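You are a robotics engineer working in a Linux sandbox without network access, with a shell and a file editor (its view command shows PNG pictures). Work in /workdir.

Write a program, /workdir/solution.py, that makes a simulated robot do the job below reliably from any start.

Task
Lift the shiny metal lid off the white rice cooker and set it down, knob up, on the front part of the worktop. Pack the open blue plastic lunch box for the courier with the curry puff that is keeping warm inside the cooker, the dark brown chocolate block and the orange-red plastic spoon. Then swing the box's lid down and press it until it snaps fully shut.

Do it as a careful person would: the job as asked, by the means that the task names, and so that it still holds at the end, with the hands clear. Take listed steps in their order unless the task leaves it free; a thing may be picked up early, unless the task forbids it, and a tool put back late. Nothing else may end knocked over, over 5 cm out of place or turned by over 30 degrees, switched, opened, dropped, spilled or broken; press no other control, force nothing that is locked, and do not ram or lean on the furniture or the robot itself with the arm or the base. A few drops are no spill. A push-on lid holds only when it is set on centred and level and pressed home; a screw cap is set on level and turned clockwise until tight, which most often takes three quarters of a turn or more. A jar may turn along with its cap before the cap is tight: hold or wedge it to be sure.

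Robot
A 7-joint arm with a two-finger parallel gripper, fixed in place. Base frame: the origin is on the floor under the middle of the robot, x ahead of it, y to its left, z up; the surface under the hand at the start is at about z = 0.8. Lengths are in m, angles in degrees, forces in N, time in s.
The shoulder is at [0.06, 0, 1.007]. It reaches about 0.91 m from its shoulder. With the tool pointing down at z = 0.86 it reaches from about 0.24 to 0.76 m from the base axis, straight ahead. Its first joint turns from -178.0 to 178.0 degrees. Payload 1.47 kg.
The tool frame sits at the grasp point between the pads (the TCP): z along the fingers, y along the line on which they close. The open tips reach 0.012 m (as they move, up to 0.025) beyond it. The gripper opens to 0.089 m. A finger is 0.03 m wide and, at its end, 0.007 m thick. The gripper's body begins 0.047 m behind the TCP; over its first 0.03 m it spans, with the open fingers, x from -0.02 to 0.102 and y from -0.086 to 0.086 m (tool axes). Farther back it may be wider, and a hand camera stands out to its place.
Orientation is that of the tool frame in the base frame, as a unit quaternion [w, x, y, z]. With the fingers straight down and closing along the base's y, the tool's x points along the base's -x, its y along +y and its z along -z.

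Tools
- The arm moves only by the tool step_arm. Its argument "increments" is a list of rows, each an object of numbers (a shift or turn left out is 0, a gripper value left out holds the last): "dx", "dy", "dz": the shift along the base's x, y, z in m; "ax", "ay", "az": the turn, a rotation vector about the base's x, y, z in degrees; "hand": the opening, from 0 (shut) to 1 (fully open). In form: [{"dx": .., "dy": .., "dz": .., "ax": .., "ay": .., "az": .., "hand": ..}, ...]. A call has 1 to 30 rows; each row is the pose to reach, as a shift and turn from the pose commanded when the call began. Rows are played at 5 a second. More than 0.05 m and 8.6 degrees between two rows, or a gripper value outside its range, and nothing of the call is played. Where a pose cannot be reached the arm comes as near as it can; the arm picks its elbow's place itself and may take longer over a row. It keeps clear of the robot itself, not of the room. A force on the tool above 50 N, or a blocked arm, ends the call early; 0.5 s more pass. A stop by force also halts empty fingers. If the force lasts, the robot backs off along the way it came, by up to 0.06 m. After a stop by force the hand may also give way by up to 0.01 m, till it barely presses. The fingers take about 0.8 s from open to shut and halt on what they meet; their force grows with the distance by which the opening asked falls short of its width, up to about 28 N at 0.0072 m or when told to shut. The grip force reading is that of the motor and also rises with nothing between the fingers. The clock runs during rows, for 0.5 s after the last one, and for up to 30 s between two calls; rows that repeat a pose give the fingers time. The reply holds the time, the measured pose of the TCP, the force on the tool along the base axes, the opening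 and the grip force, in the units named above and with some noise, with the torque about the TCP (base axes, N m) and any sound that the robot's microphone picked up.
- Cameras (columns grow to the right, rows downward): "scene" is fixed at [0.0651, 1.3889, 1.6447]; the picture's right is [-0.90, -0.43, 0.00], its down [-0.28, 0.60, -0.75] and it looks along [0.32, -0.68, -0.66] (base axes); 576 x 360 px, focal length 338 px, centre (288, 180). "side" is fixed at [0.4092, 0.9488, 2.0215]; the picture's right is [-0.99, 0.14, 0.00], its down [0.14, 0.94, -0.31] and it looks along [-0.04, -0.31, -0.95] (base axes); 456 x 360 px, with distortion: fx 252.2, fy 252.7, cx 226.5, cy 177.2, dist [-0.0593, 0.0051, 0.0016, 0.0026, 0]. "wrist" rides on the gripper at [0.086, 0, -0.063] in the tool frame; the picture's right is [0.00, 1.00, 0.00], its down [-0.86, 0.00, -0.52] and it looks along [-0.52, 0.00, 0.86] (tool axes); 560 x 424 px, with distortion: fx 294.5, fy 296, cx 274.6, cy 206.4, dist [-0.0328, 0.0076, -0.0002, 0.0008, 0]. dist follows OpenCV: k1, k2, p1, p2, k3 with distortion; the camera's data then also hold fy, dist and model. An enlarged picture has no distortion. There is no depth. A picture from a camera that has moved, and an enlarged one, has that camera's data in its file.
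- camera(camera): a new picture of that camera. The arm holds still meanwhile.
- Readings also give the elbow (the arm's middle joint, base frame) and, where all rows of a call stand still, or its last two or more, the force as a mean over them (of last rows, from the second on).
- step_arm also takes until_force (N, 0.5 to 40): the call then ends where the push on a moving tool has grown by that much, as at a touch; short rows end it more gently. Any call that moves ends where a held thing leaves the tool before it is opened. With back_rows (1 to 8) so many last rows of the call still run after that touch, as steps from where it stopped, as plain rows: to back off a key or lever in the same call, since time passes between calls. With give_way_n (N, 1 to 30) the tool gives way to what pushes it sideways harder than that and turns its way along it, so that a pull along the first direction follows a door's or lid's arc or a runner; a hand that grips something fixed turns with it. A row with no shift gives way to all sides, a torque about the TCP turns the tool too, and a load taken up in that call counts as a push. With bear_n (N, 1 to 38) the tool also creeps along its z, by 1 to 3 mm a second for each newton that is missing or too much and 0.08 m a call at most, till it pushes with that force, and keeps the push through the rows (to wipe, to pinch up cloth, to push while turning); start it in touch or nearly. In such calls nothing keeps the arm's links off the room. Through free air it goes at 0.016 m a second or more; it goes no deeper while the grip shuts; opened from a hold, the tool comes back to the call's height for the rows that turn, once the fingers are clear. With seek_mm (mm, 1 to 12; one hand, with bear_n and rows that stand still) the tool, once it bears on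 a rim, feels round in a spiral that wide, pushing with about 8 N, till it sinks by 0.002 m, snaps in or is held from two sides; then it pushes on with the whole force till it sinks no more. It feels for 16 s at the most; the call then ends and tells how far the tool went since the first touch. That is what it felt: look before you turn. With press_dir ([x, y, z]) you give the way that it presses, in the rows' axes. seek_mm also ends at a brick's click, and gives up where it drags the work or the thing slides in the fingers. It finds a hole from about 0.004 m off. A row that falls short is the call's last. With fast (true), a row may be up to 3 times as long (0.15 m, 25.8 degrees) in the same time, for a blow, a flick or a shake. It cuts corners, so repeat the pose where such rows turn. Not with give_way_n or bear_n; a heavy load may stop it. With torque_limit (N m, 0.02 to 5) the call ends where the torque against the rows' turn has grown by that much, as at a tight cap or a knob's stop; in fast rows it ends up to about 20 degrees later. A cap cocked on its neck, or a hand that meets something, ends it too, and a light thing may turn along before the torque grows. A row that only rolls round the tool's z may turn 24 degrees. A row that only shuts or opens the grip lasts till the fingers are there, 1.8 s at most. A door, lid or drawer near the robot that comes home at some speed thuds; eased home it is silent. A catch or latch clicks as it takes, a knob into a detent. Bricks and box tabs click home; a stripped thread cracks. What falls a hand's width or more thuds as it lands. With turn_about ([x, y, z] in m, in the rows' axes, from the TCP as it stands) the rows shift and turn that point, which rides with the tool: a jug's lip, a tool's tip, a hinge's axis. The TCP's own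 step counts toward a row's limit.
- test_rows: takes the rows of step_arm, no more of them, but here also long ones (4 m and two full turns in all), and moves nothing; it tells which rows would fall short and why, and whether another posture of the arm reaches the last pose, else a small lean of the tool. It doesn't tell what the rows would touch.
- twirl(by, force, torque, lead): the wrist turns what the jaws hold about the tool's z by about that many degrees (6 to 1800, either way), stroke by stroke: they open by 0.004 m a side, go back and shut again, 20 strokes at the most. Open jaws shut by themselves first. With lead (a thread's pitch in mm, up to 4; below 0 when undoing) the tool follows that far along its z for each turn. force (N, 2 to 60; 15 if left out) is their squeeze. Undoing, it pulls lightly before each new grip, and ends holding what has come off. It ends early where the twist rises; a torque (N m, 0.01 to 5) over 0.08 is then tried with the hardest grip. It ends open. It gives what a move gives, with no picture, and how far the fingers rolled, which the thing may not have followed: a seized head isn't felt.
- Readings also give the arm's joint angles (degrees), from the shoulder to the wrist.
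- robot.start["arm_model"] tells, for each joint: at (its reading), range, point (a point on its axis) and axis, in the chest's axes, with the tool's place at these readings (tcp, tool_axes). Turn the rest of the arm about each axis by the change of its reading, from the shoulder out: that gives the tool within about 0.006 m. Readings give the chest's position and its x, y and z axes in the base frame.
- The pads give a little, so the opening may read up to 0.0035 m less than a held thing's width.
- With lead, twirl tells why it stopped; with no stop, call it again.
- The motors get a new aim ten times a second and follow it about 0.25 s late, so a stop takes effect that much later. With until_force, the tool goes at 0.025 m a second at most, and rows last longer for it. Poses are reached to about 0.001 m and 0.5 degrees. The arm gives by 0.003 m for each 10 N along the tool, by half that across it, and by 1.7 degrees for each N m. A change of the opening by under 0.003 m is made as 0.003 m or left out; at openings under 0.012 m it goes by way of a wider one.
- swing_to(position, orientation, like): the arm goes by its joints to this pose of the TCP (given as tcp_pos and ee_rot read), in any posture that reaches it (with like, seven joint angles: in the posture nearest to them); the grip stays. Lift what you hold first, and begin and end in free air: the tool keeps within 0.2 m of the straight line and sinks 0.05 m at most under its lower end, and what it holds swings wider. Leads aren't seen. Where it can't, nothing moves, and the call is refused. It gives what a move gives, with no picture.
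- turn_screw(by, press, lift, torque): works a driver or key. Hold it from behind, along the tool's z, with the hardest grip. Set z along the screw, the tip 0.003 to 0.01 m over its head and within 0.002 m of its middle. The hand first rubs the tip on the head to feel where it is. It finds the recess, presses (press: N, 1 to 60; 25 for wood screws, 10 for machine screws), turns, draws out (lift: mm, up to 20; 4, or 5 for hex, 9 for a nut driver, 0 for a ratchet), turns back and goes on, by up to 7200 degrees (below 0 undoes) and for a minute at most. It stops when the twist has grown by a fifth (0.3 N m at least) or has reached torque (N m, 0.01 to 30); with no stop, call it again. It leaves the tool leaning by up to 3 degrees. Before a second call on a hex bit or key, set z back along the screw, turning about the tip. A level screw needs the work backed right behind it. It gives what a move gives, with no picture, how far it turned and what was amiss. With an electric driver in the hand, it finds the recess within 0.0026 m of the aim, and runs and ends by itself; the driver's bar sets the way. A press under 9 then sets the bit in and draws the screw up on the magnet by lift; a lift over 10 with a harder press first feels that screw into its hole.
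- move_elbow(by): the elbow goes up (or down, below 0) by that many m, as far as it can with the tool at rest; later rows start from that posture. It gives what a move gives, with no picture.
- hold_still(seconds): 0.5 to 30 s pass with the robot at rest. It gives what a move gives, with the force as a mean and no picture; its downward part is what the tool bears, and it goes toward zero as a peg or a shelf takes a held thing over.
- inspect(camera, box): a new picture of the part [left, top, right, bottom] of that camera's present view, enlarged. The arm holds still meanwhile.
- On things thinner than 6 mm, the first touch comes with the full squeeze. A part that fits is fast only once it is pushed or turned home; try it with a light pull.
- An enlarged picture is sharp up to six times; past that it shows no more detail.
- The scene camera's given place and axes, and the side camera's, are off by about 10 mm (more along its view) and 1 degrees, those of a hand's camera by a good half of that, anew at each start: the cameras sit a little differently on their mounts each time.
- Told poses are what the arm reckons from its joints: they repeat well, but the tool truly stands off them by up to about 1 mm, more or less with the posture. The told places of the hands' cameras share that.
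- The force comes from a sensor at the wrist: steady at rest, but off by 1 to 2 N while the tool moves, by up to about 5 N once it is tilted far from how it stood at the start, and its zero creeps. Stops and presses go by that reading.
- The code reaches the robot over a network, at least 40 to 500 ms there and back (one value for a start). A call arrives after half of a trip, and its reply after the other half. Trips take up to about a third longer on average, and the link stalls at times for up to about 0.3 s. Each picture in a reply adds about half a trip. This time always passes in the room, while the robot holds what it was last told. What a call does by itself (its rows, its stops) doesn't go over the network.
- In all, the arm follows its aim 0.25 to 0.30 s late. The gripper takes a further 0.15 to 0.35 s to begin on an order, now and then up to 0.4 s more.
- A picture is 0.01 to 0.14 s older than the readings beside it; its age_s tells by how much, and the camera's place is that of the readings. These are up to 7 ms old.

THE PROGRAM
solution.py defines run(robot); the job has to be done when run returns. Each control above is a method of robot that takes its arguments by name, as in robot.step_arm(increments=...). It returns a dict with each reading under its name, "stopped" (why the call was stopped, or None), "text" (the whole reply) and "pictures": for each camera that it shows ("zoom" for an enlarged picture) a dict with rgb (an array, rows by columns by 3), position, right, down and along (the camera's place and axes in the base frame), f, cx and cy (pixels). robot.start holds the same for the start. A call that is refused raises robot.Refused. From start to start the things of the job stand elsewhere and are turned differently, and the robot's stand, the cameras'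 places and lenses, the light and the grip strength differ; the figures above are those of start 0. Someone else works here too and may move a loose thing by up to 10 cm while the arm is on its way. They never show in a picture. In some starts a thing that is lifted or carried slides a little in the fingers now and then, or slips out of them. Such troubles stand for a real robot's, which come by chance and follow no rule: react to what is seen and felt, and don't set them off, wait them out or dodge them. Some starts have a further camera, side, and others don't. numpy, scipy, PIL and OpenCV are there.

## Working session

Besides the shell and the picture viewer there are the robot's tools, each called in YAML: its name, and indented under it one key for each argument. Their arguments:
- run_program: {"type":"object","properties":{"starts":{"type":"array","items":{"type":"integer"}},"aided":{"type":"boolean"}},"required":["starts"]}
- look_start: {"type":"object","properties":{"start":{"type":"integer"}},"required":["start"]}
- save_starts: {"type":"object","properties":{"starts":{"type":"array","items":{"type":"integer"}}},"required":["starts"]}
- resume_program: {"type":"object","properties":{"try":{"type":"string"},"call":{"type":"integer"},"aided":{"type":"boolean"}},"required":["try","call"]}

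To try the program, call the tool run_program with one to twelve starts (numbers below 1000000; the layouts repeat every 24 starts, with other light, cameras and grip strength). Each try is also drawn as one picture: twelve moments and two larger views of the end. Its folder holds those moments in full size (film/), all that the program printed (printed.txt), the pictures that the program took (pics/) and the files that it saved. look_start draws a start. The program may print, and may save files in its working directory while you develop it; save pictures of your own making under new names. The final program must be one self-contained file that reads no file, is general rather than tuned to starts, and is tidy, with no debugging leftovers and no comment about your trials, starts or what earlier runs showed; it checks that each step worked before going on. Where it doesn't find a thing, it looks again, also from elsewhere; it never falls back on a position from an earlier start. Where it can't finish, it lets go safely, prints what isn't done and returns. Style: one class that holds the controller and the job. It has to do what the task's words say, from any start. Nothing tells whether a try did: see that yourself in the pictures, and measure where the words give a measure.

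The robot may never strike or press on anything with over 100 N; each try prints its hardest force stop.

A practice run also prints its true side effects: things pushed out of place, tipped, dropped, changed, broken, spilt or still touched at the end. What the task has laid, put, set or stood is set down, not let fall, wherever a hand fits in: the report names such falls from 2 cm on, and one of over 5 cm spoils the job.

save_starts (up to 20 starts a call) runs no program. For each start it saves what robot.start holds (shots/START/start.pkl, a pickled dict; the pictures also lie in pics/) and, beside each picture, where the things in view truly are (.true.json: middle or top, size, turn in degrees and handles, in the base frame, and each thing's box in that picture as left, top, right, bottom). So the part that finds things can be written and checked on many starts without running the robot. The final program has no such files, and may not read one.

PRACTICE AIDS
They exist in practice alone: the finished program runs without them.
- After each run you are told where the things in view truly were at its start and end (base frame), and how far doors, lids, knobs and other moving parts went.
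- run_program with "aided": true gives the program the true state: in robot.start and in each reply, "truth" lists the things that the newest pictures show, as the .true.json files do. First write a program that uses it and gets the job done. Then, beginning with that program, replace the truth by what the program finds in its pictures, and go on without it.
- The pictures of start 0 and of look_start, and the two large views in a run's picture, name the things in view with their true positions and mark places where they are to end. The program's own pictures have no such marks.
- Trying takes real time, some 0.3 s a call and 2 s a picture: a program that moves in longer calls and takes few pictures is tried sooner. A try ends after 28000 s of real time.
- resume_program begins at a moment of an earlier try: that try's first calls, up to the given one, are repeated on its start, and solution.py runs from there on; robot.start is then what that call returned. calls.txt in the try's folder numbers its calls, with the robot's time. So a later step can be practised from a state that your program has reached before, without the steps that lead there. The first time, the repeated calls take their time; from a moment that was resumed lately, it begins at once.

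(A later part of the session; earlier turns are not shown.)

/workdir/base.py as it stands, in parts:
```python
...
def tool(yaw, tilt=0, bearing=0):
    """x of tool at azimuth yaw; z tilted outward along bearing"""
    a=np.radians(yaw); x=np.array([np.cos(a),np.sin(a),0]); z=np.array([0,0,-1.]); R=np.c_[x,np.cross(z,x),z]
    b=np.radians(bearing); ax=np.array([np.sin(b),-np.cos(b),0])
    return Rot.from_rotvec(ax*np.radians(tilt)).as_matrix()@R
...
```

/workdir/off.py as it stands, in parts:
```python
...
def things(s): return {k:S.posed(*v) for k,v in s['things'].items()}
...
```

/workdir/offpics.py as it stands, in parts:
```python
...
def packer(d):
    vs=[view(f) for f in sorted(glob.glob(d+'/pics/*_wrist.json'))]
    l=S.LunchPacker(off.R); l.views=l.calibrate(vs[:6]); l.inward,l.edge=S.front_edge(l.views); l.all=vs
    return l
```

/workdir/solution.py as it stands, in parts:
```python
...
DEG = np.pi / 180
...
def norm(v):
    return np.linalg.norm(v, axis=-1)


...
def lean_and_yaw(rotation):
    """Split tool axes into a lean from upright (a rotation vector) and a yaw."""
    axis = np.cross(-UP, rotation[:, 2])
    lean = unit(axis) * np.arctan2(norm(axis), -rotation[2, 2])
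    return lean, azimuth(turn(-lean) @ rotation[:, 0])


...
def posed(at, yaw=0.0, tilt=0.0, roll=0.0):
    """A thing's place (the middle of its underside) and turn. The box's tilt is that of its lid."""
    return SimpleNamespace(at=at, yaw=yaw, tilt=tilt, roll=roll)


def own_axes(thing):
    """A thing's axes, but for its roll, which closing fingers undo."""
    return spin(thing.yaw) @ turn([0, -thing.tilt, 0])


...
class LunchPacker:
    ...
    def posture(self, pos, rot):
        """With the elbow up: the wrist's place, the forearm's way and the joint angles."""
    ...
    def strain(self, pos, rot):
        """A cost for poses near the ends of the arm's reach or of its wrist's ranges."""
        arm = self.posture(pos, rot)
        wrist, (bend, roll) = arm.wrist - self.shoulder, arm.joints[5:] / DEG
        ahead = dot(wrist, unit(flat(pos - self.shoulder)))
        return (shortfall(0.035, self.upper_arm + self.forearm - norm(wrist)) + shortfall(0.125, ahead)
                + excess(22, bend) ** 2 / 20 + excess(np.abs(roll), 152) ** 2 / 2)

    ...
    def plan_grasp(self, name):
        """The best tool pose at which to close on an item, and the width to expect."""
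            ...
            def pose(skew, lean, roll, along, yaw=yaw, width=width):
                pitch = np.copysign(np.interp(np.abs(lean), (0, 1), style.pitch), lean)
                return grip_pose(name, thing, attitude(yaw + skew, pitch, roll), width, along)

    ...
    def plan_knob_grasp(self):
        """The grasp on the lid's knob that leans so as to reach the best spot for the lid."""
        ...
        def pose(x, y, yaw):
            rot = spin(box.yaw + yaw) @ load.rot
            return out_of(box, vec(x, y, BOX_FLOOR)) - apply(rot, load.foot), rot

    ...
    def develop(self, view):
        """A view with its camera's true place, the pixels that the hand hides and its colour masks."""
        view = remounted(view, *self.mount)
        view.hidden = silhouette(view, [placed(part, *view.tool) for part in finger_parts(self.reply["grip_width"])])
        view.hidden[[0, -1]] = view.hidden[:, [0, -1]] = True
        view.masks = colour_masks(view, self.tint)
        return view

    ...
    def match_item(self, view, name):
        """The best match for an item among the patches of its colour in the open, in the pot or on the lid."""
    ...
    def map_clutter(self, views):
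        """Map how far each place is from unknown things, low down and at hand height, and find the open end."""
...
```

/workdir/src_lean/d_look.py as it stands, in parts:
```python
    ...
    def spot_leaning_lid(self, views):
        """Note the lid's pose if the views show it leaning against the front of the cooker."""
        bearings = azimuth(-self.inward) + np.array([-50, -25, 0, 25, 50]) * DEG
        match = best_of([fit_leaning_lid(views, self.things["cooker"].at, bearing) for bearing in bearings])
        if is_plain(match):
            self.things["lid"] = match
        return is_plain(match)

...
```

View /workdir/runs/052_start305/film.png

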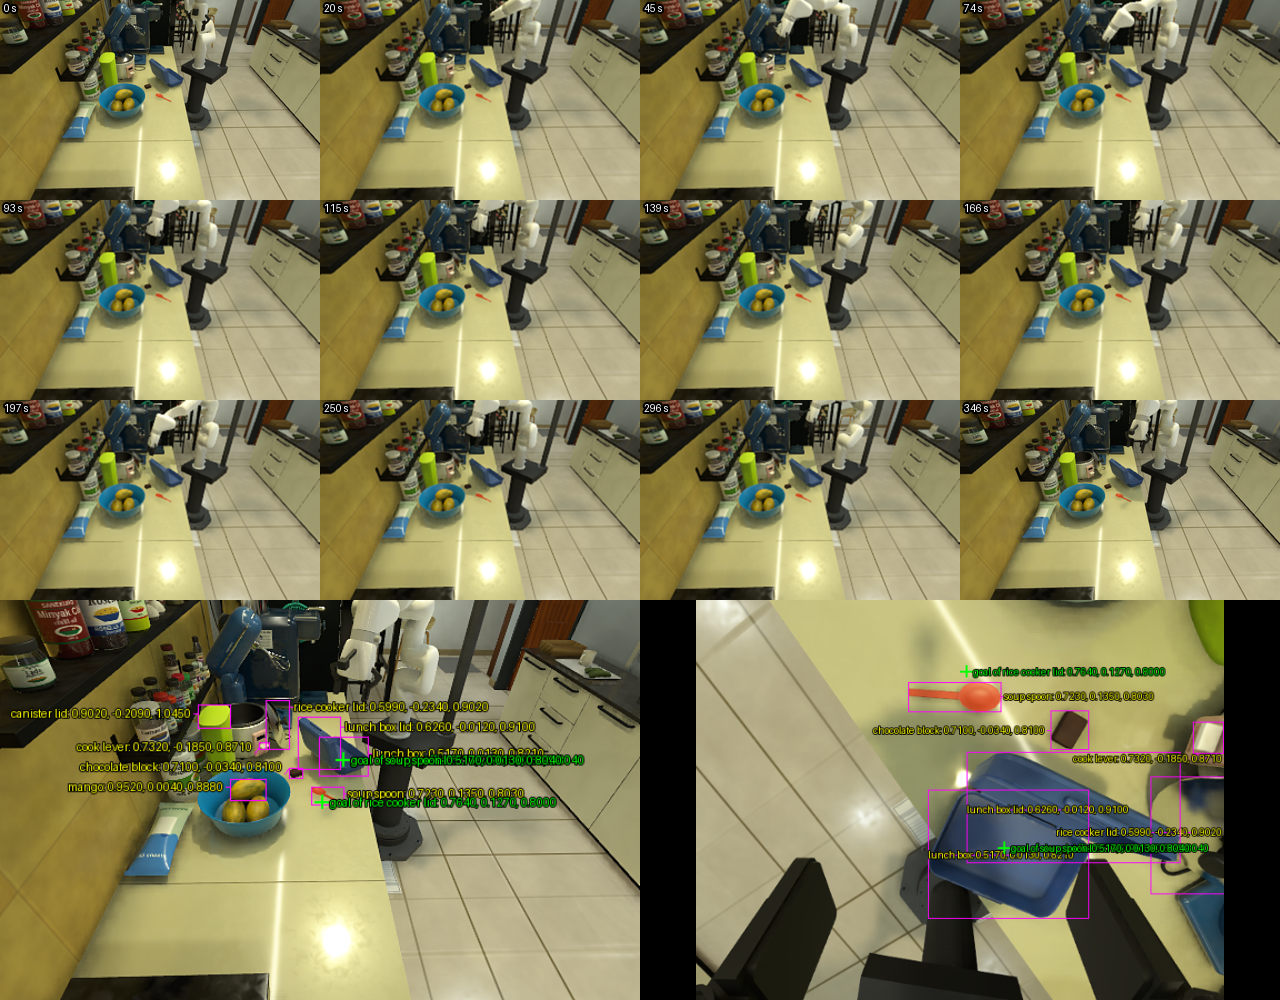

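View /workdir/runs/052_start306/film.png

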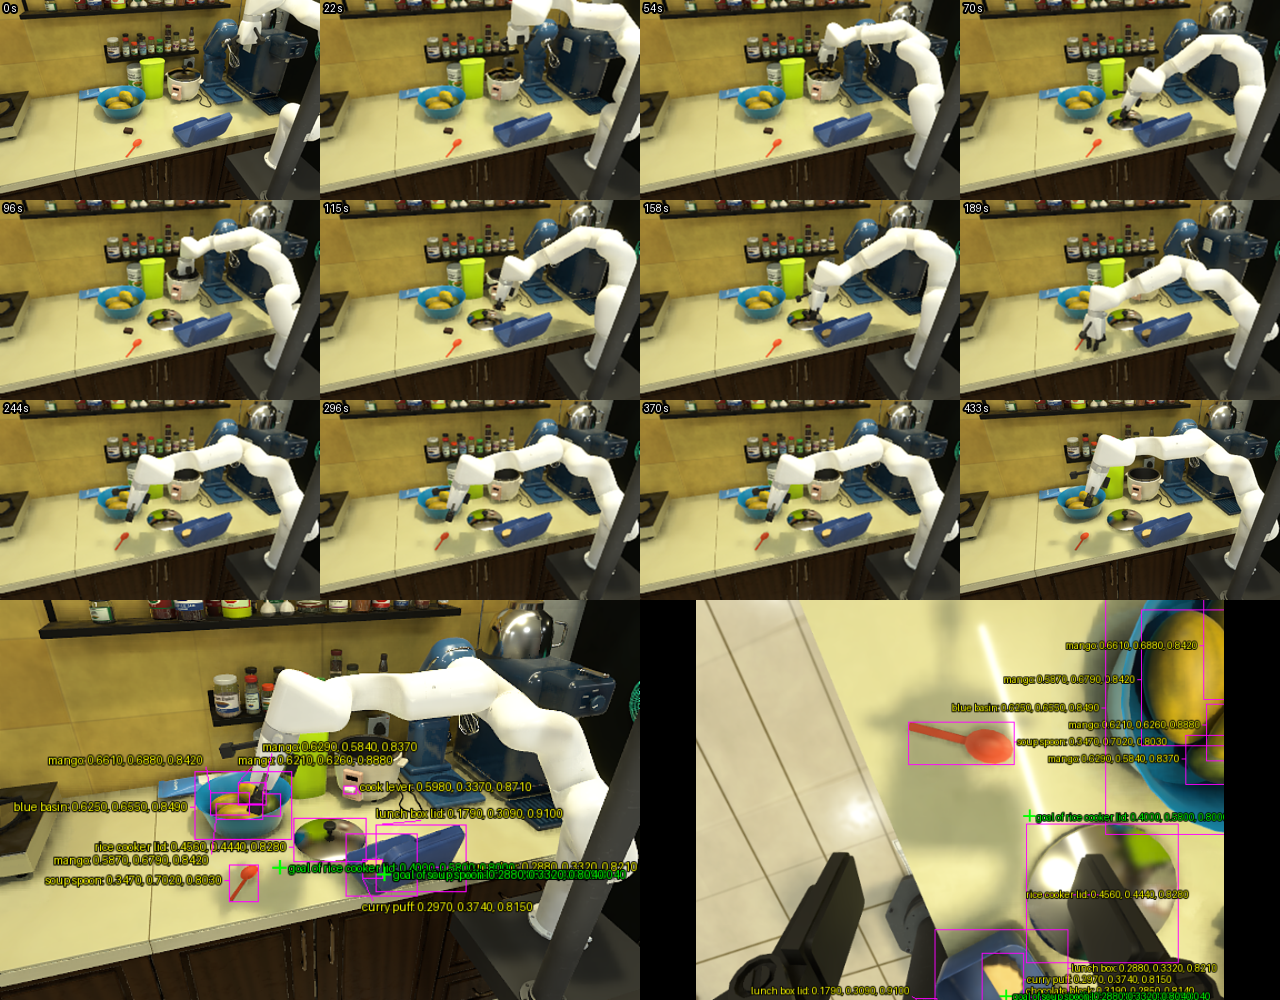

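```bash
cd /workdir; cat runs/052_start306/calls.txt | cut -c1-220 | sed -n 75,135p
```

```text
75 161.8 s step_arm
76 165.1 s step_arm
77 167.0 s step_arm
78 169.0 s step_arm
79 175.7 s step_arm
80 178.3 s step_arm
81 179.4 s swing_to
82 181.4 s step_arm
83 181.6 s camera
84 184.8 s step_arm
85 184.9 s camera
86 188.6 s step_arm
87 190.7 s step_arm
88 192.3 s hold_still
89 194.3 s step_arm
90 203.1 s step_arm
91 206.9 s step_arm
92 208.3 s swing_to
93 210.3 s step_arm
94 210.4 s camera
95 217.1 s step_arm
96 221.3 s step_arm
97 224.4 s step_arm
98 225.4 s swing_to
99 225.5 s camera
100 231.8 s step_arm
101 231.9 s camera
102 238.2 s step_arm
103 238.3 s camera
104 244.4 s step_arm
105 244.5 s camera
106 246.3 s hold_still
107 252.3 s step_arm
108 252.4 s camera
109 258.5 s step_arm
110 258.6 s camera
111 264.4 s step_arm
112 264.5 s camera
113 270.3 s step_arm
114 270.4 s camera
115 276.3 s step_arm
116 276.4 s camera
117 278.1 s hold_still
118 283.7 s step_arm
119 283.8 s camera
120 289.6 s step_arm
121 289.7 s camera
122 295.6 s step_arm
123 295.7 s camera
124 301.5 s step_arm
125 301.8 s camera
126 307.6 s step_arm
127 307.7 s camera
128 309.4 s hold_still
129 315.3 s step_arm
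130 315.5 s camera
131 321.3 s step_arm
132 321.4 s camera
133 327.0 s step_arm
134 327.1 s camera
135 332.6 s step_arm
```

```bash
cd /workdir
cat off.py; echo ------; cat offpics.py; echo ------; cat rep.sh; echo ------; cat build.sh; echo -----; cat src/y_dev.py; echo -----; cat ed.py; ls runs/052_start306 runs/052_start306/pics | head -80
```

```text
# offline packer from a saved run
import pickle,numpy as np,cv2,solution as S
START=pickle.load(open('shots/0/start.pkl','rb'))
class R: start=START; Refused=KeyError
def load(d):
    sh=pickle.load(open(d+'/shots.pkl','rb'))
    for s in sh: s['pic']['rgb']=cv2.imdecode(s['pic']['rgb'],1)
    return sh
def view(s): return S.make_view(s['pic'],(s['pos'],s['rot']))
def things(s): return {k:S.posed(*v) for k,v in s['things'].items()}
def packer(d,calibrate=True):
    sh=load(d); l=S.LunchPacker(R); l.sh=sh
    l.room,l.headroom,l.inward,l.edge=pickle.load(open(d+'/maps.pkl','rb'))[:4]
    if calibrate: l.views=l.calibrate([view(s) for s in sh if s['tag'] in('start','survey')])
    return l
def kitchen(l,p):
    c=l.things['cooker'].at; d=p-c
    return np.array([0.69+d@l.inward,0.295+d@np.cross(S.UP,l.inward)])
------
# offline packer from the pictures of a run of the final build
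import glob,json,numpy as np,cv2,solution as S,off
cam0=off.START['pictures']['wrist']; l0=S.LunchPacker(off.R)
A0=l0.rot.T@np.column_stack([cam0[a] for a in('right','down','along')]); P0=l0.camera_place
def view(f):
    p=json.load(open(f)); p['rgb']=cv2.imread(f[:-5]+'.png')[...,::-1].copy()
    ax=np.column_stack([p[a] for a in('right','down','along')]); rot=ax@A0.T
    u,_,vt=np.linalg.svd(rot); rot=u@vt
    v=S.make_view(p,(np.array(p['position'])-rot@P0,rot)); v.name=f.split('/')[-1][:3]; return v
def packer(d):
    vs=[view(f) for f in sorted(glob.glob(d+'/pics/*_wrist.json'))]
    l=S.LunchPacker(off.R); l.views=l.calibrate(vs[:6]); l.inward,l.edge=S.front_edge(l.views); l.all=vs
    return l
------
#!/bin/bash
# usage: rep.sh NNN  -> unusual log lines
for d in runs/$1*; do echo == $d $(tail -1 $d/printed.txt | cut -c1-150); grep -E "UNSEEN|MOVED|RECOVER|stopped|thud" $d/log.txt | grep -v -E "touch$|touch heard: click" | cut -c1-${2:-160}; done
------
#!/bin/bash
# usage: build.sh truth|dev|final
cd /workdir/src
case $1 in
truth) cat a_geo.py c_arm.py e_job.py x_truth.py > ../solution.py;;
dev) cat a_geo.py b_vision.py c_arm.py d_look.py e_job.py y_dev.py > ../solution.py;;
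final) cat a_geo.py b_vision.py c_arm.py d_look.py e_job.py z_run.py > ../solution.py;;
esac
python3 -m py_compile ../solution.py
-----


import pickle, time, traceback
class Dev(LunchPacker):
    def __init__(self, robot):
        self.shots = []; self.log = open('log.txt', 'w'); self.t0 = time.process_time(); self.costs = []; self.tag = 'survey'
        super().__init__(robot)
        self.keep('start', robot.start)
    def say(self, *a):
        print(*a, file=self.log, flush=True)
    def recover(self):
        self.say('RECOVER', traceback.format_exc().strip().split('\n')[-1][:150]); super().recover()
    def note(self, reply):
        super().note(reply)
        extra = [l for l in reply['text'].split('\n') if l.startswith('heard')]
        self.say(f"  t{reply['clock']:.0f}", reply['tcp_pos'], 'F', reply['force'], 'w', reply['grip_width'], reply['grasp_force'], [int(j) for j in reply['joint angles']], (reply['stopped'] or '').replace('the force on the tool changed by as much as was asked', 'touch').split('; the commanded')[0], *extra)
    def keep(self, tag, r):
        pic = dict(r['pictures']['wrist']); pic['rgb'] = cv2.imencode('.png', pic['rgb'])[1]
        things = {k: (t.at, t.yaw, t.tilt, t.roll) for k, t in self.things.items()}
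        self.shots.append(dict(tag=tag, cam='wrist', pic=pic, truth=r.get('truth'), pos=self.pos, rot=self.rot, width=self.reply['grip_width'], load=self.load and vars(self.load), things=things, clock=self.reply['clock']))
        self.say('PIC', len(self.shots) - 1, tag)
    def take_picture(self):
        r = self.robot.camera(camera='wrist'); self.keep(self.tag, r)
        return make_view(r['pictures']['wrist'], (self.pos, self.rot))
    def find_cooker(self, views):
        super().find_cooker(views); self.tag = 'overview'
    def look_around(self, *a):
        self.tag = 'survey'; return super().look_around(*a)
    def spot(self, name, view=None):
        self.tag = 'spot ' + name; old = self.things.get(name); t0 = time.process_time()
        ok = super().spot(name, view); t = self.things.get(name)
        if ok: self.say('SEEN', name, np.round(t.at, 4), round(t.yaw / DEG), round(t.tilt / DEG), f'score {t.score:.2f} shown {t.shown:.2f}', old and ('MOVED' if has_moved(old, t, 0.012, 12 * DEG) else '') + f' d {norm(t.at - old.at) * 1000:.0f}', f'{time.process_time() - t0:.1f}s')
        else: self.say('UNSEEN', name)
        return ok
    def box_is_in_place(self):
        self.tag = 'check box'; ok = super().box_is_in_place(); self.say('BOX', 'ok' if ok else 'MOVED'); return ok
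    def survey(self):
        super().survey()
        self.say('SURVEY', np.round(self.mount[0] * 1000, 1), np.round(self.mount[1] / DEG, 2), self.tint, round(azimuth(self.inward) / DEG), self.edge, {k: (np.round(t.at, 3).tolist(), round(t.yaw / DEG)) for k, t in self.things.items()})
        pickle.dump((self.room, self.headroom, self.inward, self.edge), open('maps.pkl', 'wb'))
    def travel(self, pos, rot):
        t = time.process_time(); super().travel(pos, rot); self.say(f'TRAVEL {time.process_time() - t:.1f}s', self.load and self.load.name)
    def run(self):
        try: super().run()
        finally:
            pickle.dump(self.shots, open('shots.pkl', 'wb'))
            print(' '.join(self.costs), f"cpu {time.process_time() - self.t0:.0f} t {self.reply['clock']:.0f}")

def _wrap(name):
    def f(self, *a):
        t = time.process_time(); p = getattr(LunchPacker, name)(self, *a)
        rot = p.rot if hasattr(p, 'rot') else p.pose[1]; pos = p.way[0] if hasattr(p, 'way') else p.pose[0]
        s = self.polar(pos, rot, self.posture(pos, rot).joints[6])
        a = [x for x in a if isinstance(x, str)]
        self.say('PLAN', name, *a, f'cost {p.cost:.1f}', np.round(pos, 3), 'r %.2f' % s[0], 'yaw,lean', np.round(s[2:] / DEG), f'{time.process_time() - t:.1f}s')
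        if name != 'plan_view' and (name != 'plan_lid_spot' or self.load): self.costs.append(f"{name[5:7]}{(a[0][:2] if a else '')}={p.cost:.0f}")
        return p
    return f
for _n in ('plan_grasp', 'plan_knob_grasp', 'plan_packing', 'plan_lid_spot', 'plan_swing', 'plan_view'):
    setattr(Dev, _n, _wrap(_n))

def run(robot):
    Dev(robot).run()
-----
def sub(f,a,b):
    f='/workdir/src/'+f; s=open(f).read(); assert s.count(a)==1,(f,a,s.count(a)); open(f,'w').write(s.replace(a,b))
runs/052_start306:
calls.txt
film
film.png
pics
printed.txt
solution.py

runs/052_start306/pics:
000_scene.json
000_scene.png
000_side.json
000_side.png
000_wrist.json
000_wrist.png
005_wrist.json
005_wrist.png
007_wrist.json
007_wrist.png
009_wrist.json
009_wrist.png
012_wrist.json
012_wrist.png
014_wrist.json
014_wrist.png
019_wrist.json
019_wrist.png
024_wrist.json
024_wrist.png
031_wrist.json
031_wrist.png
033_wrist.json
033_wrist.png
051_wrist.json
051_wrist.png
054_wrist.json
054_wrist.png
058_wrist.json
058_wrist.png
061_wrist.json
061_wrist.png
074_wrist.json
074_wrist.png
084_wrist.json
084_wrist.png
086_wrist.json
086_wrist.png
095_wrist.json
095_wrist.png
106_wrist.json
106_wrist.png
108_wrist.json
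108_wrist.png
119_wrist.json
119_wrist.png
125_wrist.json
125_wrist.png
128_wrist.json
128_wrist.png
130_wrist.json
130_wrist.png
133_wrist.json
133_wrist.png
136_wrist.json
136_wrist.png
139_wrist.json
139_wrist.png
141_wrist.json
141_wrist.png
143_wrist.json
143_wrist.png
146_wrist.json
146_wrist.png
149_wrist.json
149_wrist.png
151_wrist.json
151_wrist.png
154_wrist.json
154_wrist.png
156_wrist.json
```

```bash
cd /workdir && cat > t_306.py <<'E'
import numpy as np, solution as S, offpics as O
from solution import DEG
l=O.packer('runs/052_start306')
l.things['cooker']=S.posed(np.array([0.69,0.245,S.LID_SEAT]))
l.things['chocolate']=S.posed(np.array([0.409,0.658,0.8]),62*DEG)
l.things['spoon']=S.posed(np.array([0.283,0.653,0.8]),-42*DEG)
l.map_clutter(l.views+[l.develop(l.all[7])])
del l.things['chocolate']
l.things['lid']=S.posed(np.array([0.456,0.444,0.8]))
for at,yaw in (((0.283,0.653),-42),((0.347,0.702),-34)):
    l.things['spoon']=S.posed(np.array([*at,0.8]),yaw*DEG)
    p=l.plan_grasp('spoon'); pos,rot=p.pose
    print(at,'cost',p.cost,'strain',l.strain(pos,rot),l.strain(pos-rot[:,2]*S.HOVER,rot),pos,np.round(S.lean_and_yaw(rot)[0]/DEG), S.lean_and_yaw(rot)[1]/DEG)
    arm=l.posture(pos,rot); print(' slack',l.upper_arm+l.forearm-S.norm(arm.wrist-l.shoulder), np.round(arm.joints/DEG))
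print(l.upper_arm,l.forearm,l.hand_length,l.wrist_offset)
for v in l.all[14:20]:
    l.reply['grip_width']=0.028 if v.name in('084','086','095') else 0.089
    m=l.match_item(l.develop(v),'spoon')
    print(v.name, np.round(v.tool[0],3), m and (np.round(m.at,3),round(m.yaw/DEG),round(m.score,2),round(m.shown,2)))
E
python3 t_306.py; python3 - <<'E'
import cv2,numpy as np
ims=[cv2.imread(f'/workdir/runs/052_start306/pics/{n}_wrist.png') for n in('084','086','095','106')]
cv2.imwrite('/workdir/v/s306.png',np.hstack([cv2.resize(i,(420,318)) for i in ims]))
E
```

```text
(0.283, 0.653) cost 0.39068036502330716 strain 0.0 0.0 [0.27826186 0.65695689 0.82857446] [12. 13. -0.] 137.21587448987307
 slack 0.057145157034123595 [ 67.  48.   0.  72.  20.  55. -81.]
(0.347, 0.702) cost 202.86192173285852 strain 102.33340942783629 64.21909034991991 [0.33736412 0.70333521 0.83013263] [22. 18. -0.] 136.9159760403032
 slack 0.0147422090892112 [ 62.  63.   0.  47.  30.  61. -88.]
0.2976505669404982 0.35109095687585 0.24679532 0.076055775517215
074 [0.294 0.374 0.893] None
084 [0.392 0.629 0.938] (array([0.281, 0.654, 0.8  ]), -42, np.float64(0.81), np.float32(0.86))
086 [0.399 0.639 0.886] (array([0.282, 0.653, 0.8  ]), 318, np.float64(0.73), np.float32(0.71))
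095 [0.319 0.281 0.892] None
106 [0.301 0.633 0.934] (array([0.281, 0.652, 0.8  ]), 319, np.float64(0.98), np.float32(1.0))
108 [0.288 0.645 0.882] (array([0.281, 0.652, 0.8  ]), 319, np.float64(0.97), np.float32(1.0))
```

View /workdir/v/s306.png

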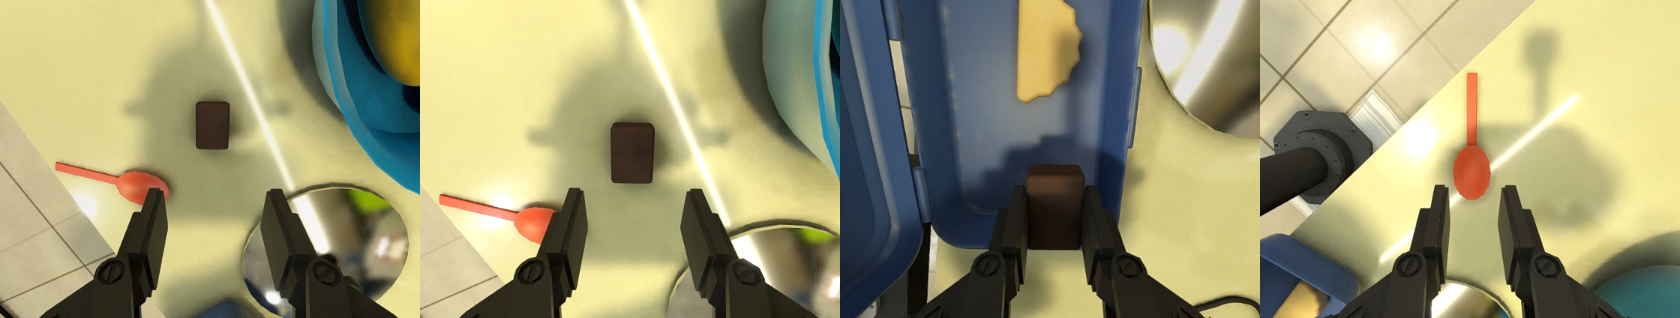

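```bash
cd /workdir && cat t_lean2.py; ls runs/052_start305/pics | grep wrist.png | tr '\n' ' '; python3 - <<'E'
import cv2,numpy as np,glob
fs=sorted(glob.glob('/workdir/runs/052_start305/pics/*_wrist.png'))[10:18]
ims=[cv2.putText(cv2.resize(cv2.imread(f),(420,318)),f.split('/')[-1][:3],(5,20),0,0.7,(0,0,255),2) for f in fs]
cv2.imwrite('/workdir/v/s305.png',np.vstack([np.hstack(ims[:4]),np.hstack(ims[4:])]))
E
```

```text
import sys,time,numpy as np,off,solution as S
from multiprocessing import Pool
T={'048_start167':[0.591,0.332,0.903],'048_start168':[0.571,0.41,0.899],'048_start178':[0.624,0.357,0.9]}
def one(d):
    l=off.packer('runs/'+d); l.things=off.things(l.sh[-1]); l.things.pop('lid',None); l.reply={'grip_width':0.089,'joint angles':[0]*7}
    l.open_end=np.cross(S.UP,l.inward)
    ok=l.spot_leaning_lid([l.develop(off.view(s)) for s in l.sh[-2:]])
    if not ok: return print(d,'no')
    m=l.things['lid']; p=l.plan_knob_grasp(); load=S.as_load('lid',m,p.pose,p.width); del l.things['lid']; sp=l.plan_lid_spot(load)
    pol=lambda pose:np.round(l.polar(*pose,0)/[0.01,S.DEG,S.DEG,S.DEG,S.DEG])
    print(d,round(m.score,2),np.round((m.at+S.own_axes(m)[:,2]*0.028-T.get(d,0))*1000),'cost %.0f spot %.0f'%(p.cost,sp.cost),'rel pitch',round(np.arcsin(load.rot[2,0])/S.DEG),pol(p.pose),pol(sp.pose),np.round(sp.place.at,2))
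if __name__=='__main__':
    with Pool(2) as p: p.map(one,list(T)+['048_start%d'%s for s in (169,170,171,172,173,174,175,176,177)],1)
000_wrist.png 005_wrist.png 007_wrist.png 010_wrist.png 012_wrist.png 015_wrist.png 020_wrist.png 025_wrist.png 032_wrist.png 034_wrist.png 048_wrist.png 050_wrist.png 053_wrist.png 055_wrist.png 060_wrist.png 065_wrist.png 070_wrist.png 073_wrist.png 075_wrist.png 078_wrist.png 082_wrist.png 087_wrist.png 092_wrist.png 094_wrist.png 097_wrist.png 099_wrist.png 103_wrist.png 108_wrist.png 113_wrist.png 115_wrist.png 117_wrist.png 120_wrist.png 123_wrist.png 128_wrist.png 133_wrist.png 135_wrist.png 137_wrist.png 140_wrist.png 143_wrist.png 148_wrist.png 152_wrist.png 155_wrist.png 157_wrist.png 159_wrist.png 163_wrist.png 167_wrist.png 172_wrist.png 174_wrist.png 176_wrist.png 178_wrist.png 182_wrist.png 186_wrist.png 
```

View /workdir/v/s305.png

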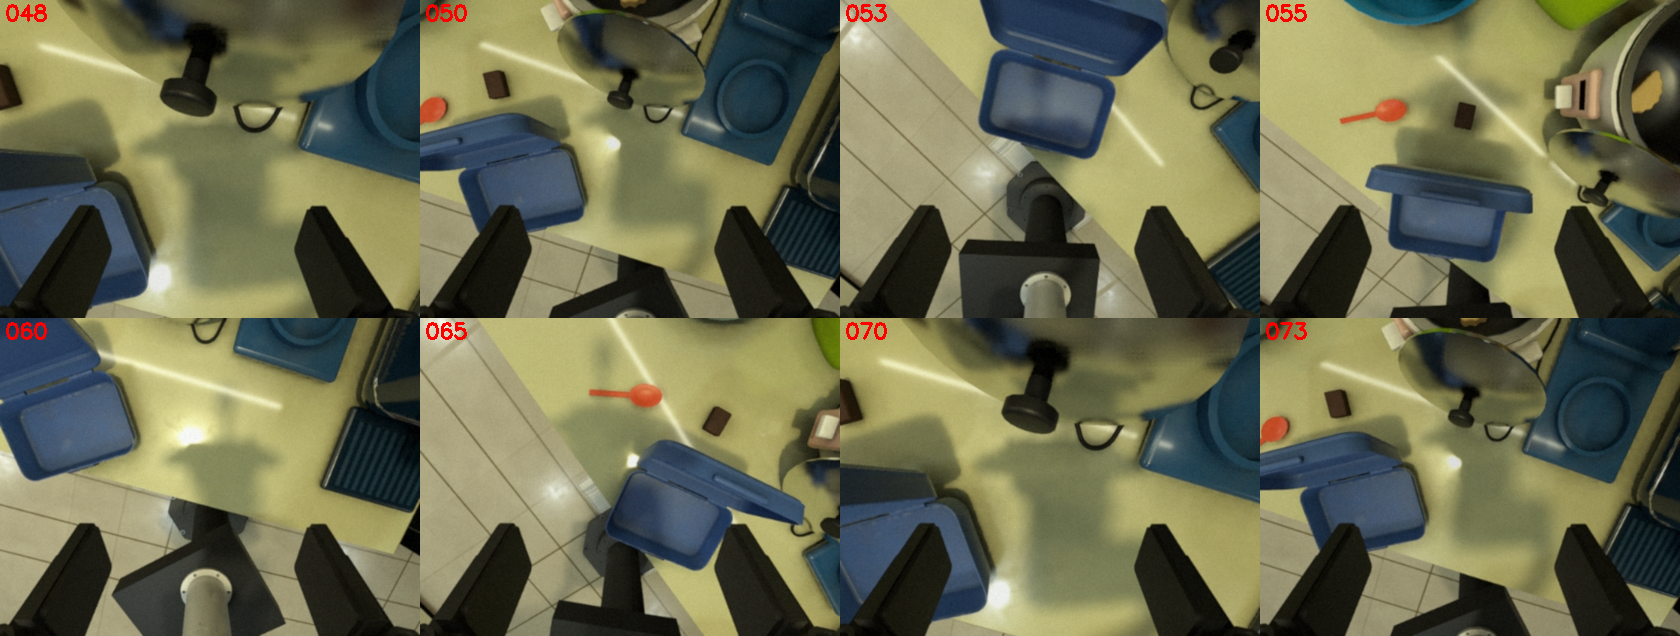

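```bash
cd /workdir && rm -rf src && cp -r src_lean src && ./build.sh dev && cat > t_lean3.py <<'E'
import numpy as np, solution as S, offpics as O,glob
from solution import DEG
for d,cook,truth in (('runs/052_start305',[0.732,-0.315],[0.599,-0.234,0.902]),):
    l=O.packer(d); l.things['cooker']=S.posed(np.array([*cook,S.LID_SEAT])); l.map_clutter(l.views)
    vs=[l.develop(v) for v in l.all[10:16]]
    for sub in (vs,vs[:2],vs[1:4]):
        ok=l.spot_leaning_lid(sub); m=l.things.get('lid')
        print(ok,m and (round(m.score,2),np.round((m.at+S.own_axes(m)[:,2]*0.028-truth)*1000),round(m.tilt/DEG),round(m.yaw/DEG)))
    p=l.plan_knob_grasp(); print(p.cost,p.pose[0],np.round(S.lean_and_yaw(p.pose[1])[0]/DEG))
E
python3 t_lean3.py
```

```text
True (np.float64(0.92), array([0., 1., 1.]), 71, 315)
True (np.float64(0.9), array([-1.,  1.,  1.]), 71, 315)
True (np.float64(0.92), array([0., 1., 1.]), 72, 315)
38.032646456385145 [ 0.5822099  -0.21595569  0.91964571] [-19. -19.   0.]
```

run_program:
  starts: [305,181]

```text
start 305: the program ran to its end; ended at 323 s after 127 calls; force stops 0; side effects: none; picture: runs/053_start305/film.png
truly, at the start (base frame, m): rice cooker lid middle [0.732, -0.315, 0.982], turned 180.0 degrees; worktop top [0.764, 0.127, 0.8], turned 135.0 degrees; lunch box top [0.517, 0.013, 0.804], turned -103.0 degrees; chocolate block middle [0.71, -0.034, 0.81], turned 164.0 degrees; soup spoon middle [0.723, 0.135, 0.803], turned -82.0 degrees; lunch box lid middle [0.626, -0.012, 0.91], turned to 105.0 degrees (shut 0.0, open 105.0); lunch box middle [0.517, 0.013, 0.821], turned -103.0 degrees
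truly, at the end (base frame, m): rice cooker lid middle [0.393, -0.187, 0.828], turned -119.0 degrees; worktop top [0.764, 0.127, 0.8], turned 135.0 degrees; lunch box top [0.519, 0.013, 0.804], turned -103.0 degrees; chocolate block middle [0.511, 0.066, 0.814], turned -156.0 degrees; soup spoon middle [0.538, 0.01, 0.807], turned -99.0 degrees; lunch box lid middle [0.516, 0.014, 0.867], turned to -0.0 degrees (shut 0.0, open 105.0); lunch box middle [0.519, 0.013, 0.821], turned -103.0 degrees; cook lever middle [0.732, -0.185, 0.871], turned to -0.0 degrees (shut 0.0, open 16.0); mixer whisk middle [0.457, -0.387, 1.078], turned to -0.0 degrees (shut 0.0, open 360.0)
truly, parts that move: lunch box lid turns from 0 (shut) to 105 (open) degrees: 105 at the start, -0 to 105 on the way, -0 at the end; mixer whisk turns from 0 (shut) to 360 (open) degrees: -0 at the start, -0 to -0 on the way, -0 at the end; water temperature dial turns from 0 (shut) to 240 (open) degrees: 0 at the start, 0 to 0 on the way, 0 at the end; dispenser tap turns from 0 (shut) to 60 (open) degrees: 0 at the start, 0 to 0 on the way, 0 at the end; cook lever turns from 0 (shut) to 16 (open) degrees: -0 at the start, -0 to -0 on the way, -0 at the end; mixer head turns from 0 (shut) to 52 (open) degrees: 52 at the start, 52 to 52 on the way, 52 at the end
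The lunch box is packed and shut.
kn=37 li=33 grcu=25 pacu=0 grch=4 pach=0 grsp=10 pasp=0 sw=0 cpu 43 t 323

start 181: the program ran to its end; ended at 454 s after 191 calls; force stops 0; side effects: rice lid was dropped, not set down; rice cooker lid was let fall 19 cm into its place; picture: runs/053_start181/film.png
truly, at the start (base frame, m): rice cooker lid middle [0.69, 0.295, 0.982], turned -135.0 degrees; worktop top [0.4, 0.63, 0.8], turned 180.0 degrees; lunch box top [0.284, 0.119, 0.804], turned -83.0 degrees; chocolate block middle [0.244, 0.491, 0.81], turned 94.0 degrees; soup spoon middle [0.265, 0.382, 0.803], turned 131.0 degrees; lunch box lid middle [0.395, 0.132, 0.91], turned to 105.0 degrees (shut 0.0, open 105.0); mixer whisk middle [0.547, 0.05, 1.078], turned to -0.0 degrees (shut 0.0, open 360.0); dispenser tap middle [0.402, -0.19, 1.231], turned to 0.0 degrees (shut 0.0, open 60.0); lunch box middle [0.284, 0.119, 0.821], turned -83.0 degrees
truly, at the end (base frame, m): rice cooker lid middle [0.424, 0.273, 0.832], turned -9.0 degrees; worktop top [0.4, 0.63, 0.8], turned 180.0 degrees; lunch box top [0.28, 0.115, 0.804], turned -81.0 degrees; chocolate block middle [0.244, 0.491, 0.81], turned 94.0 degrees; soup spoon middle [0.265, 0.382, 0.803], turned 131.0 degrees; lunch box lid middle [0.39, 0.132, 0.91], turned to 105.0 degrees (shut 0.0, open 105.0); mango middle [0.62, 0.677, 0.888], turned -160.0 degrees; cook lever middle [0.598, 0.387, 0.871], turned to -0.0 degrees (shut 0.0, open 16.0); mango middle [0.587, 0.729, 0.842], turned -92.0 degrees; canister lid middle [0.735, 0.49, 1.045], turned 180.0 degrees; mango middle [0.629, 0.634, 0.837], turned 165.0 degrees; blue basin middle [0.625, 0.705, 0.849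], turned 180.0 degrees
truly, parts that move: lunch box lid turns from 0 (shut) to 105 (open) degrees: 105 at the start, 105 to 105 on the way, 105 at the end; mixer whisk turns from 0 (shut) to 360 (open) degrees: -0 at the start, -0 to -0 on the way, -0 at the end; dispenser tap turns from 0 (shut) to 60 (open) degrees: 0 at the start, 0 to 0 on the way, 0 at the end; mixer head turns from 0 (shut) to 52 (open) degrees: 52 at the start, 52 to 52 on the way, 52 at the end; cook lever turns from 0 (shut) to 16 (open) degrees: -0 at the start, -0 to -0 on the way, -0 at the end
move_lid: stopped in row 8: the held thing left the tool; the commanded pose is now the measured one
move_lid: cannot find the lid
move_lid: cannot find the lid
move_lid: cannot find the lid
move_lid: cannot find the lid
move_lid: cannot find the lid
move_lid: cannot find the lid
move_lid: cannot find the lid
Giving up: cannot find the lid
Not done: set the cooker's lid down, pack the curry puff, pack the chocolate, pack the spoon, shut the box
kn=7 li=2 cpu 67 t 454
```

```bash
cd /workdir && grep -n -B22 -A8 "left the tool" runs/053_start181/log.txt | cut -c1-200 | head -60; echo; grep -l "left the tool" runs/*/log.txt | wc -l; for f in runs/*/printed.txt; do grep -H "move_lid: .*left the tool\|lost the lid" $f; done | cut -c1-110
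```

```text
23-  t36 [0.3629, 0.3712, 1.1619] F [0.4, -0.4, 0.1] w 0.0888 0.0 [37, -14, 11, 106, 3, 68, -2] 
24-  t38 [0.364, 0.3713, 1.1623] F [0.4, -0.6, -0.4] w 0.0888 0.1 [48, -13, 2, 105, 0, 68, 0] 
25-TRAVEL 0.5s None
26-PIC 7 overview
27-SURVEY [-8.4  0.2 18.3] [-0.64  0.11  0.27] [ 0.04016638 -0.30567002] 0 0.2250000000000001 {'box': ([0.283, 0.119, 0.8], 277), 'cooker': ([0.69, 0.296, 0.954], 0), 'lid': ([0.69, 0.296, 0.954], 0),
28-PLAN plan_lid_spot cost 1.1 [0.349 0.667 0.856] r 0.73 yaw,lean [  0.   0. -20.] 0.4s
29-PLAN plan_lid_spot cost 2.3 [0.35  0.689 0.857] r 0.75 yaw,lean [ 20.  12. -32.] 0.4s
30-PLAN plan_lid_spot cost 3.3 [0.44  0.485 0.854] r 0.62 yaw,lean [ 0.  0. -6.] 0.4s
31-PLAN plan_knob_grasp cost 7.4 [0.684 0.298 1.011] r 0.69 yaw,lean [-45. -24. -24.] 1.2s
32-  t45 [0.6257, 0.3189, 1.1021] F [0.2, -0.6, -0.4] w 0.0888 0.1 [40, 19, -2, 80, -30, 64, 66] 
33-TRAVEL 0.7s None
34-  t48 [0.6254, 0.3194, 1.1026] F [0.2, -0.6, -0.4] w 0.0709 0.0 [40, 19, -2, 79, -30, 64, 67] 
35-PIC 8 spot lid
36-SEEN lid [0.689 0.296 0.954] 0 0 score 1.01 shown 1.00  d 1 0.4s
37-  t52 [0.6541, 0.3079, 1.0572] F [0.2, -0.6, 0.2] w 0.0709 0.0 [38, 22, -3, 82, -30, 57, 67] 
38-PIC 9 spot lid
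39-SEEN lid [0.691 0.295 0.954] 0 0 score 0.93 shown 1.00  d 2 0.5s
40-  t57 [0.6855, 0.2977, 1.0107] F [0.3, -0.8, 0.0] w 0.0709 0.1 [35, 28, -4, 80, -30, 53, 67] 
41-  t59 [0.6853, 0.2979, 1.0111] F [0.6, -0.8, 0.0] w 0.0353 28.3 [35, 28, -4, 80, -30, 53, 67] 
42-  t61 [0.6855, 0.2978, 1.0411] F [0.1, -0.7, -2.2] w 0.0353 28.1 [35, 27, -4, 77, -29, 57, 64] 
43-  t63 [0.6354, 0.2975, 1.041] F [-0.1, -0.8, -1.7] w 0.0353 28.1 [38, 18, -3, 90, -31, 55, 69] 
44-PLAN plan_lid_spot cost 2.2 [0.345 0.671 0.857] r 0.73 yaw,lean [-20. -12. -31.] 0.4s
45:  t67 [0.5229, 0.24, 1.0647] F [0.3, -0.8, -0.5] w 0.0 22.5 [39, -6, -2, 116, -34, 55, 74] stopped in row 8: the held thing left the tool
46:RECOVER RuntimeError: stopped in row 8: the held thing left the tool; the commanded pose is now the measured one
47-  t69 [0.5231, 0.2401, 1.0651] F [0.3, -1.1, -0.1] w 0.0 22.4 [39, -6, -2, 116, -34, 55, 74] 
48-  t72 [0.5231, 0.2401, 1.0651] F [0.2, -0.8, -0.1] w 0.0888 0.0 [39, -6, -2, 116, -34, 55, 74] 
49-PLAN plan_view cost 0.2 [0.459 0.219 1.041] r 0.45 yaw,lean [ -6.  -3. -21.] 0.1s
50-  t76 [0.458, 0.2178, 1.0409] F [-0.3, -0.5, 0.1] w 0.0888 0.1 [45, -20, -14, 131, -12, 48, 15] 
51-  t77 [0.4588, 0.2185, 1.0407] F [0.6, -0.3, -0.3] w 0.0888 0.0 [32, -19, -2, 131, -6, 47, 11] 
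52-TRAVEL 0.3s None
53-PIC 10 spot lid
54-UNSEEN lid

45
runs/020_start59/printed.txt:move_lid: stopped in row 7: the held thing left the tool; the commanded pose is n
runs/022_start12/printed.txt:move_lid: stopped in row 5: the held thing left the tool; the commanded pose is n
runs/025_start102/printed.txt:move_lid: stopped in row 4: the held thing left the tool; the commanded pose is 
runs/026_start104/printed.txt:move_lid: stopped in row 4: the held thing left the tool; the commanded pose is 
runs/037_start270/printed.txt:move_lid: stopped in row 5: the held thing left the tool; the commanded pose is 
runs/038_start144/printed.txt:move_lid: stopped in row 5: the held thing left the tool; the commanded pose is 
runs/038_start154/printed.txt:move_lid: lost the lid
runs/039_start159/printed.txt:move_lid: stopped in row 4: the held thing left the tool; the commanded pose is 
runs/041_start139/printed.txt:move_lid: stopped in row 5: the held thing left the tool; the commanded pose is 
runs/045_start175/printed.txt:move_lid: stopped in row 5: the held thing left the tool; the commanded pose is 
runs/047_start181/printed.txt:move_lid: stopped in row 6: the held thing left the tool; the commanded pose is 
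runs/052_start304/printed.txt:move_lid: stopped in row 5: the held thing left the tool; the commanded pose is 
runs/052_start305/printed.txt:move_lid: stopped in row 7: the held thing left the tool; the commanded pose is 
runs/053_start181/printed.txt:move_lid: stopped in row 8: the held thing left the tool; the commanded pose is 
```

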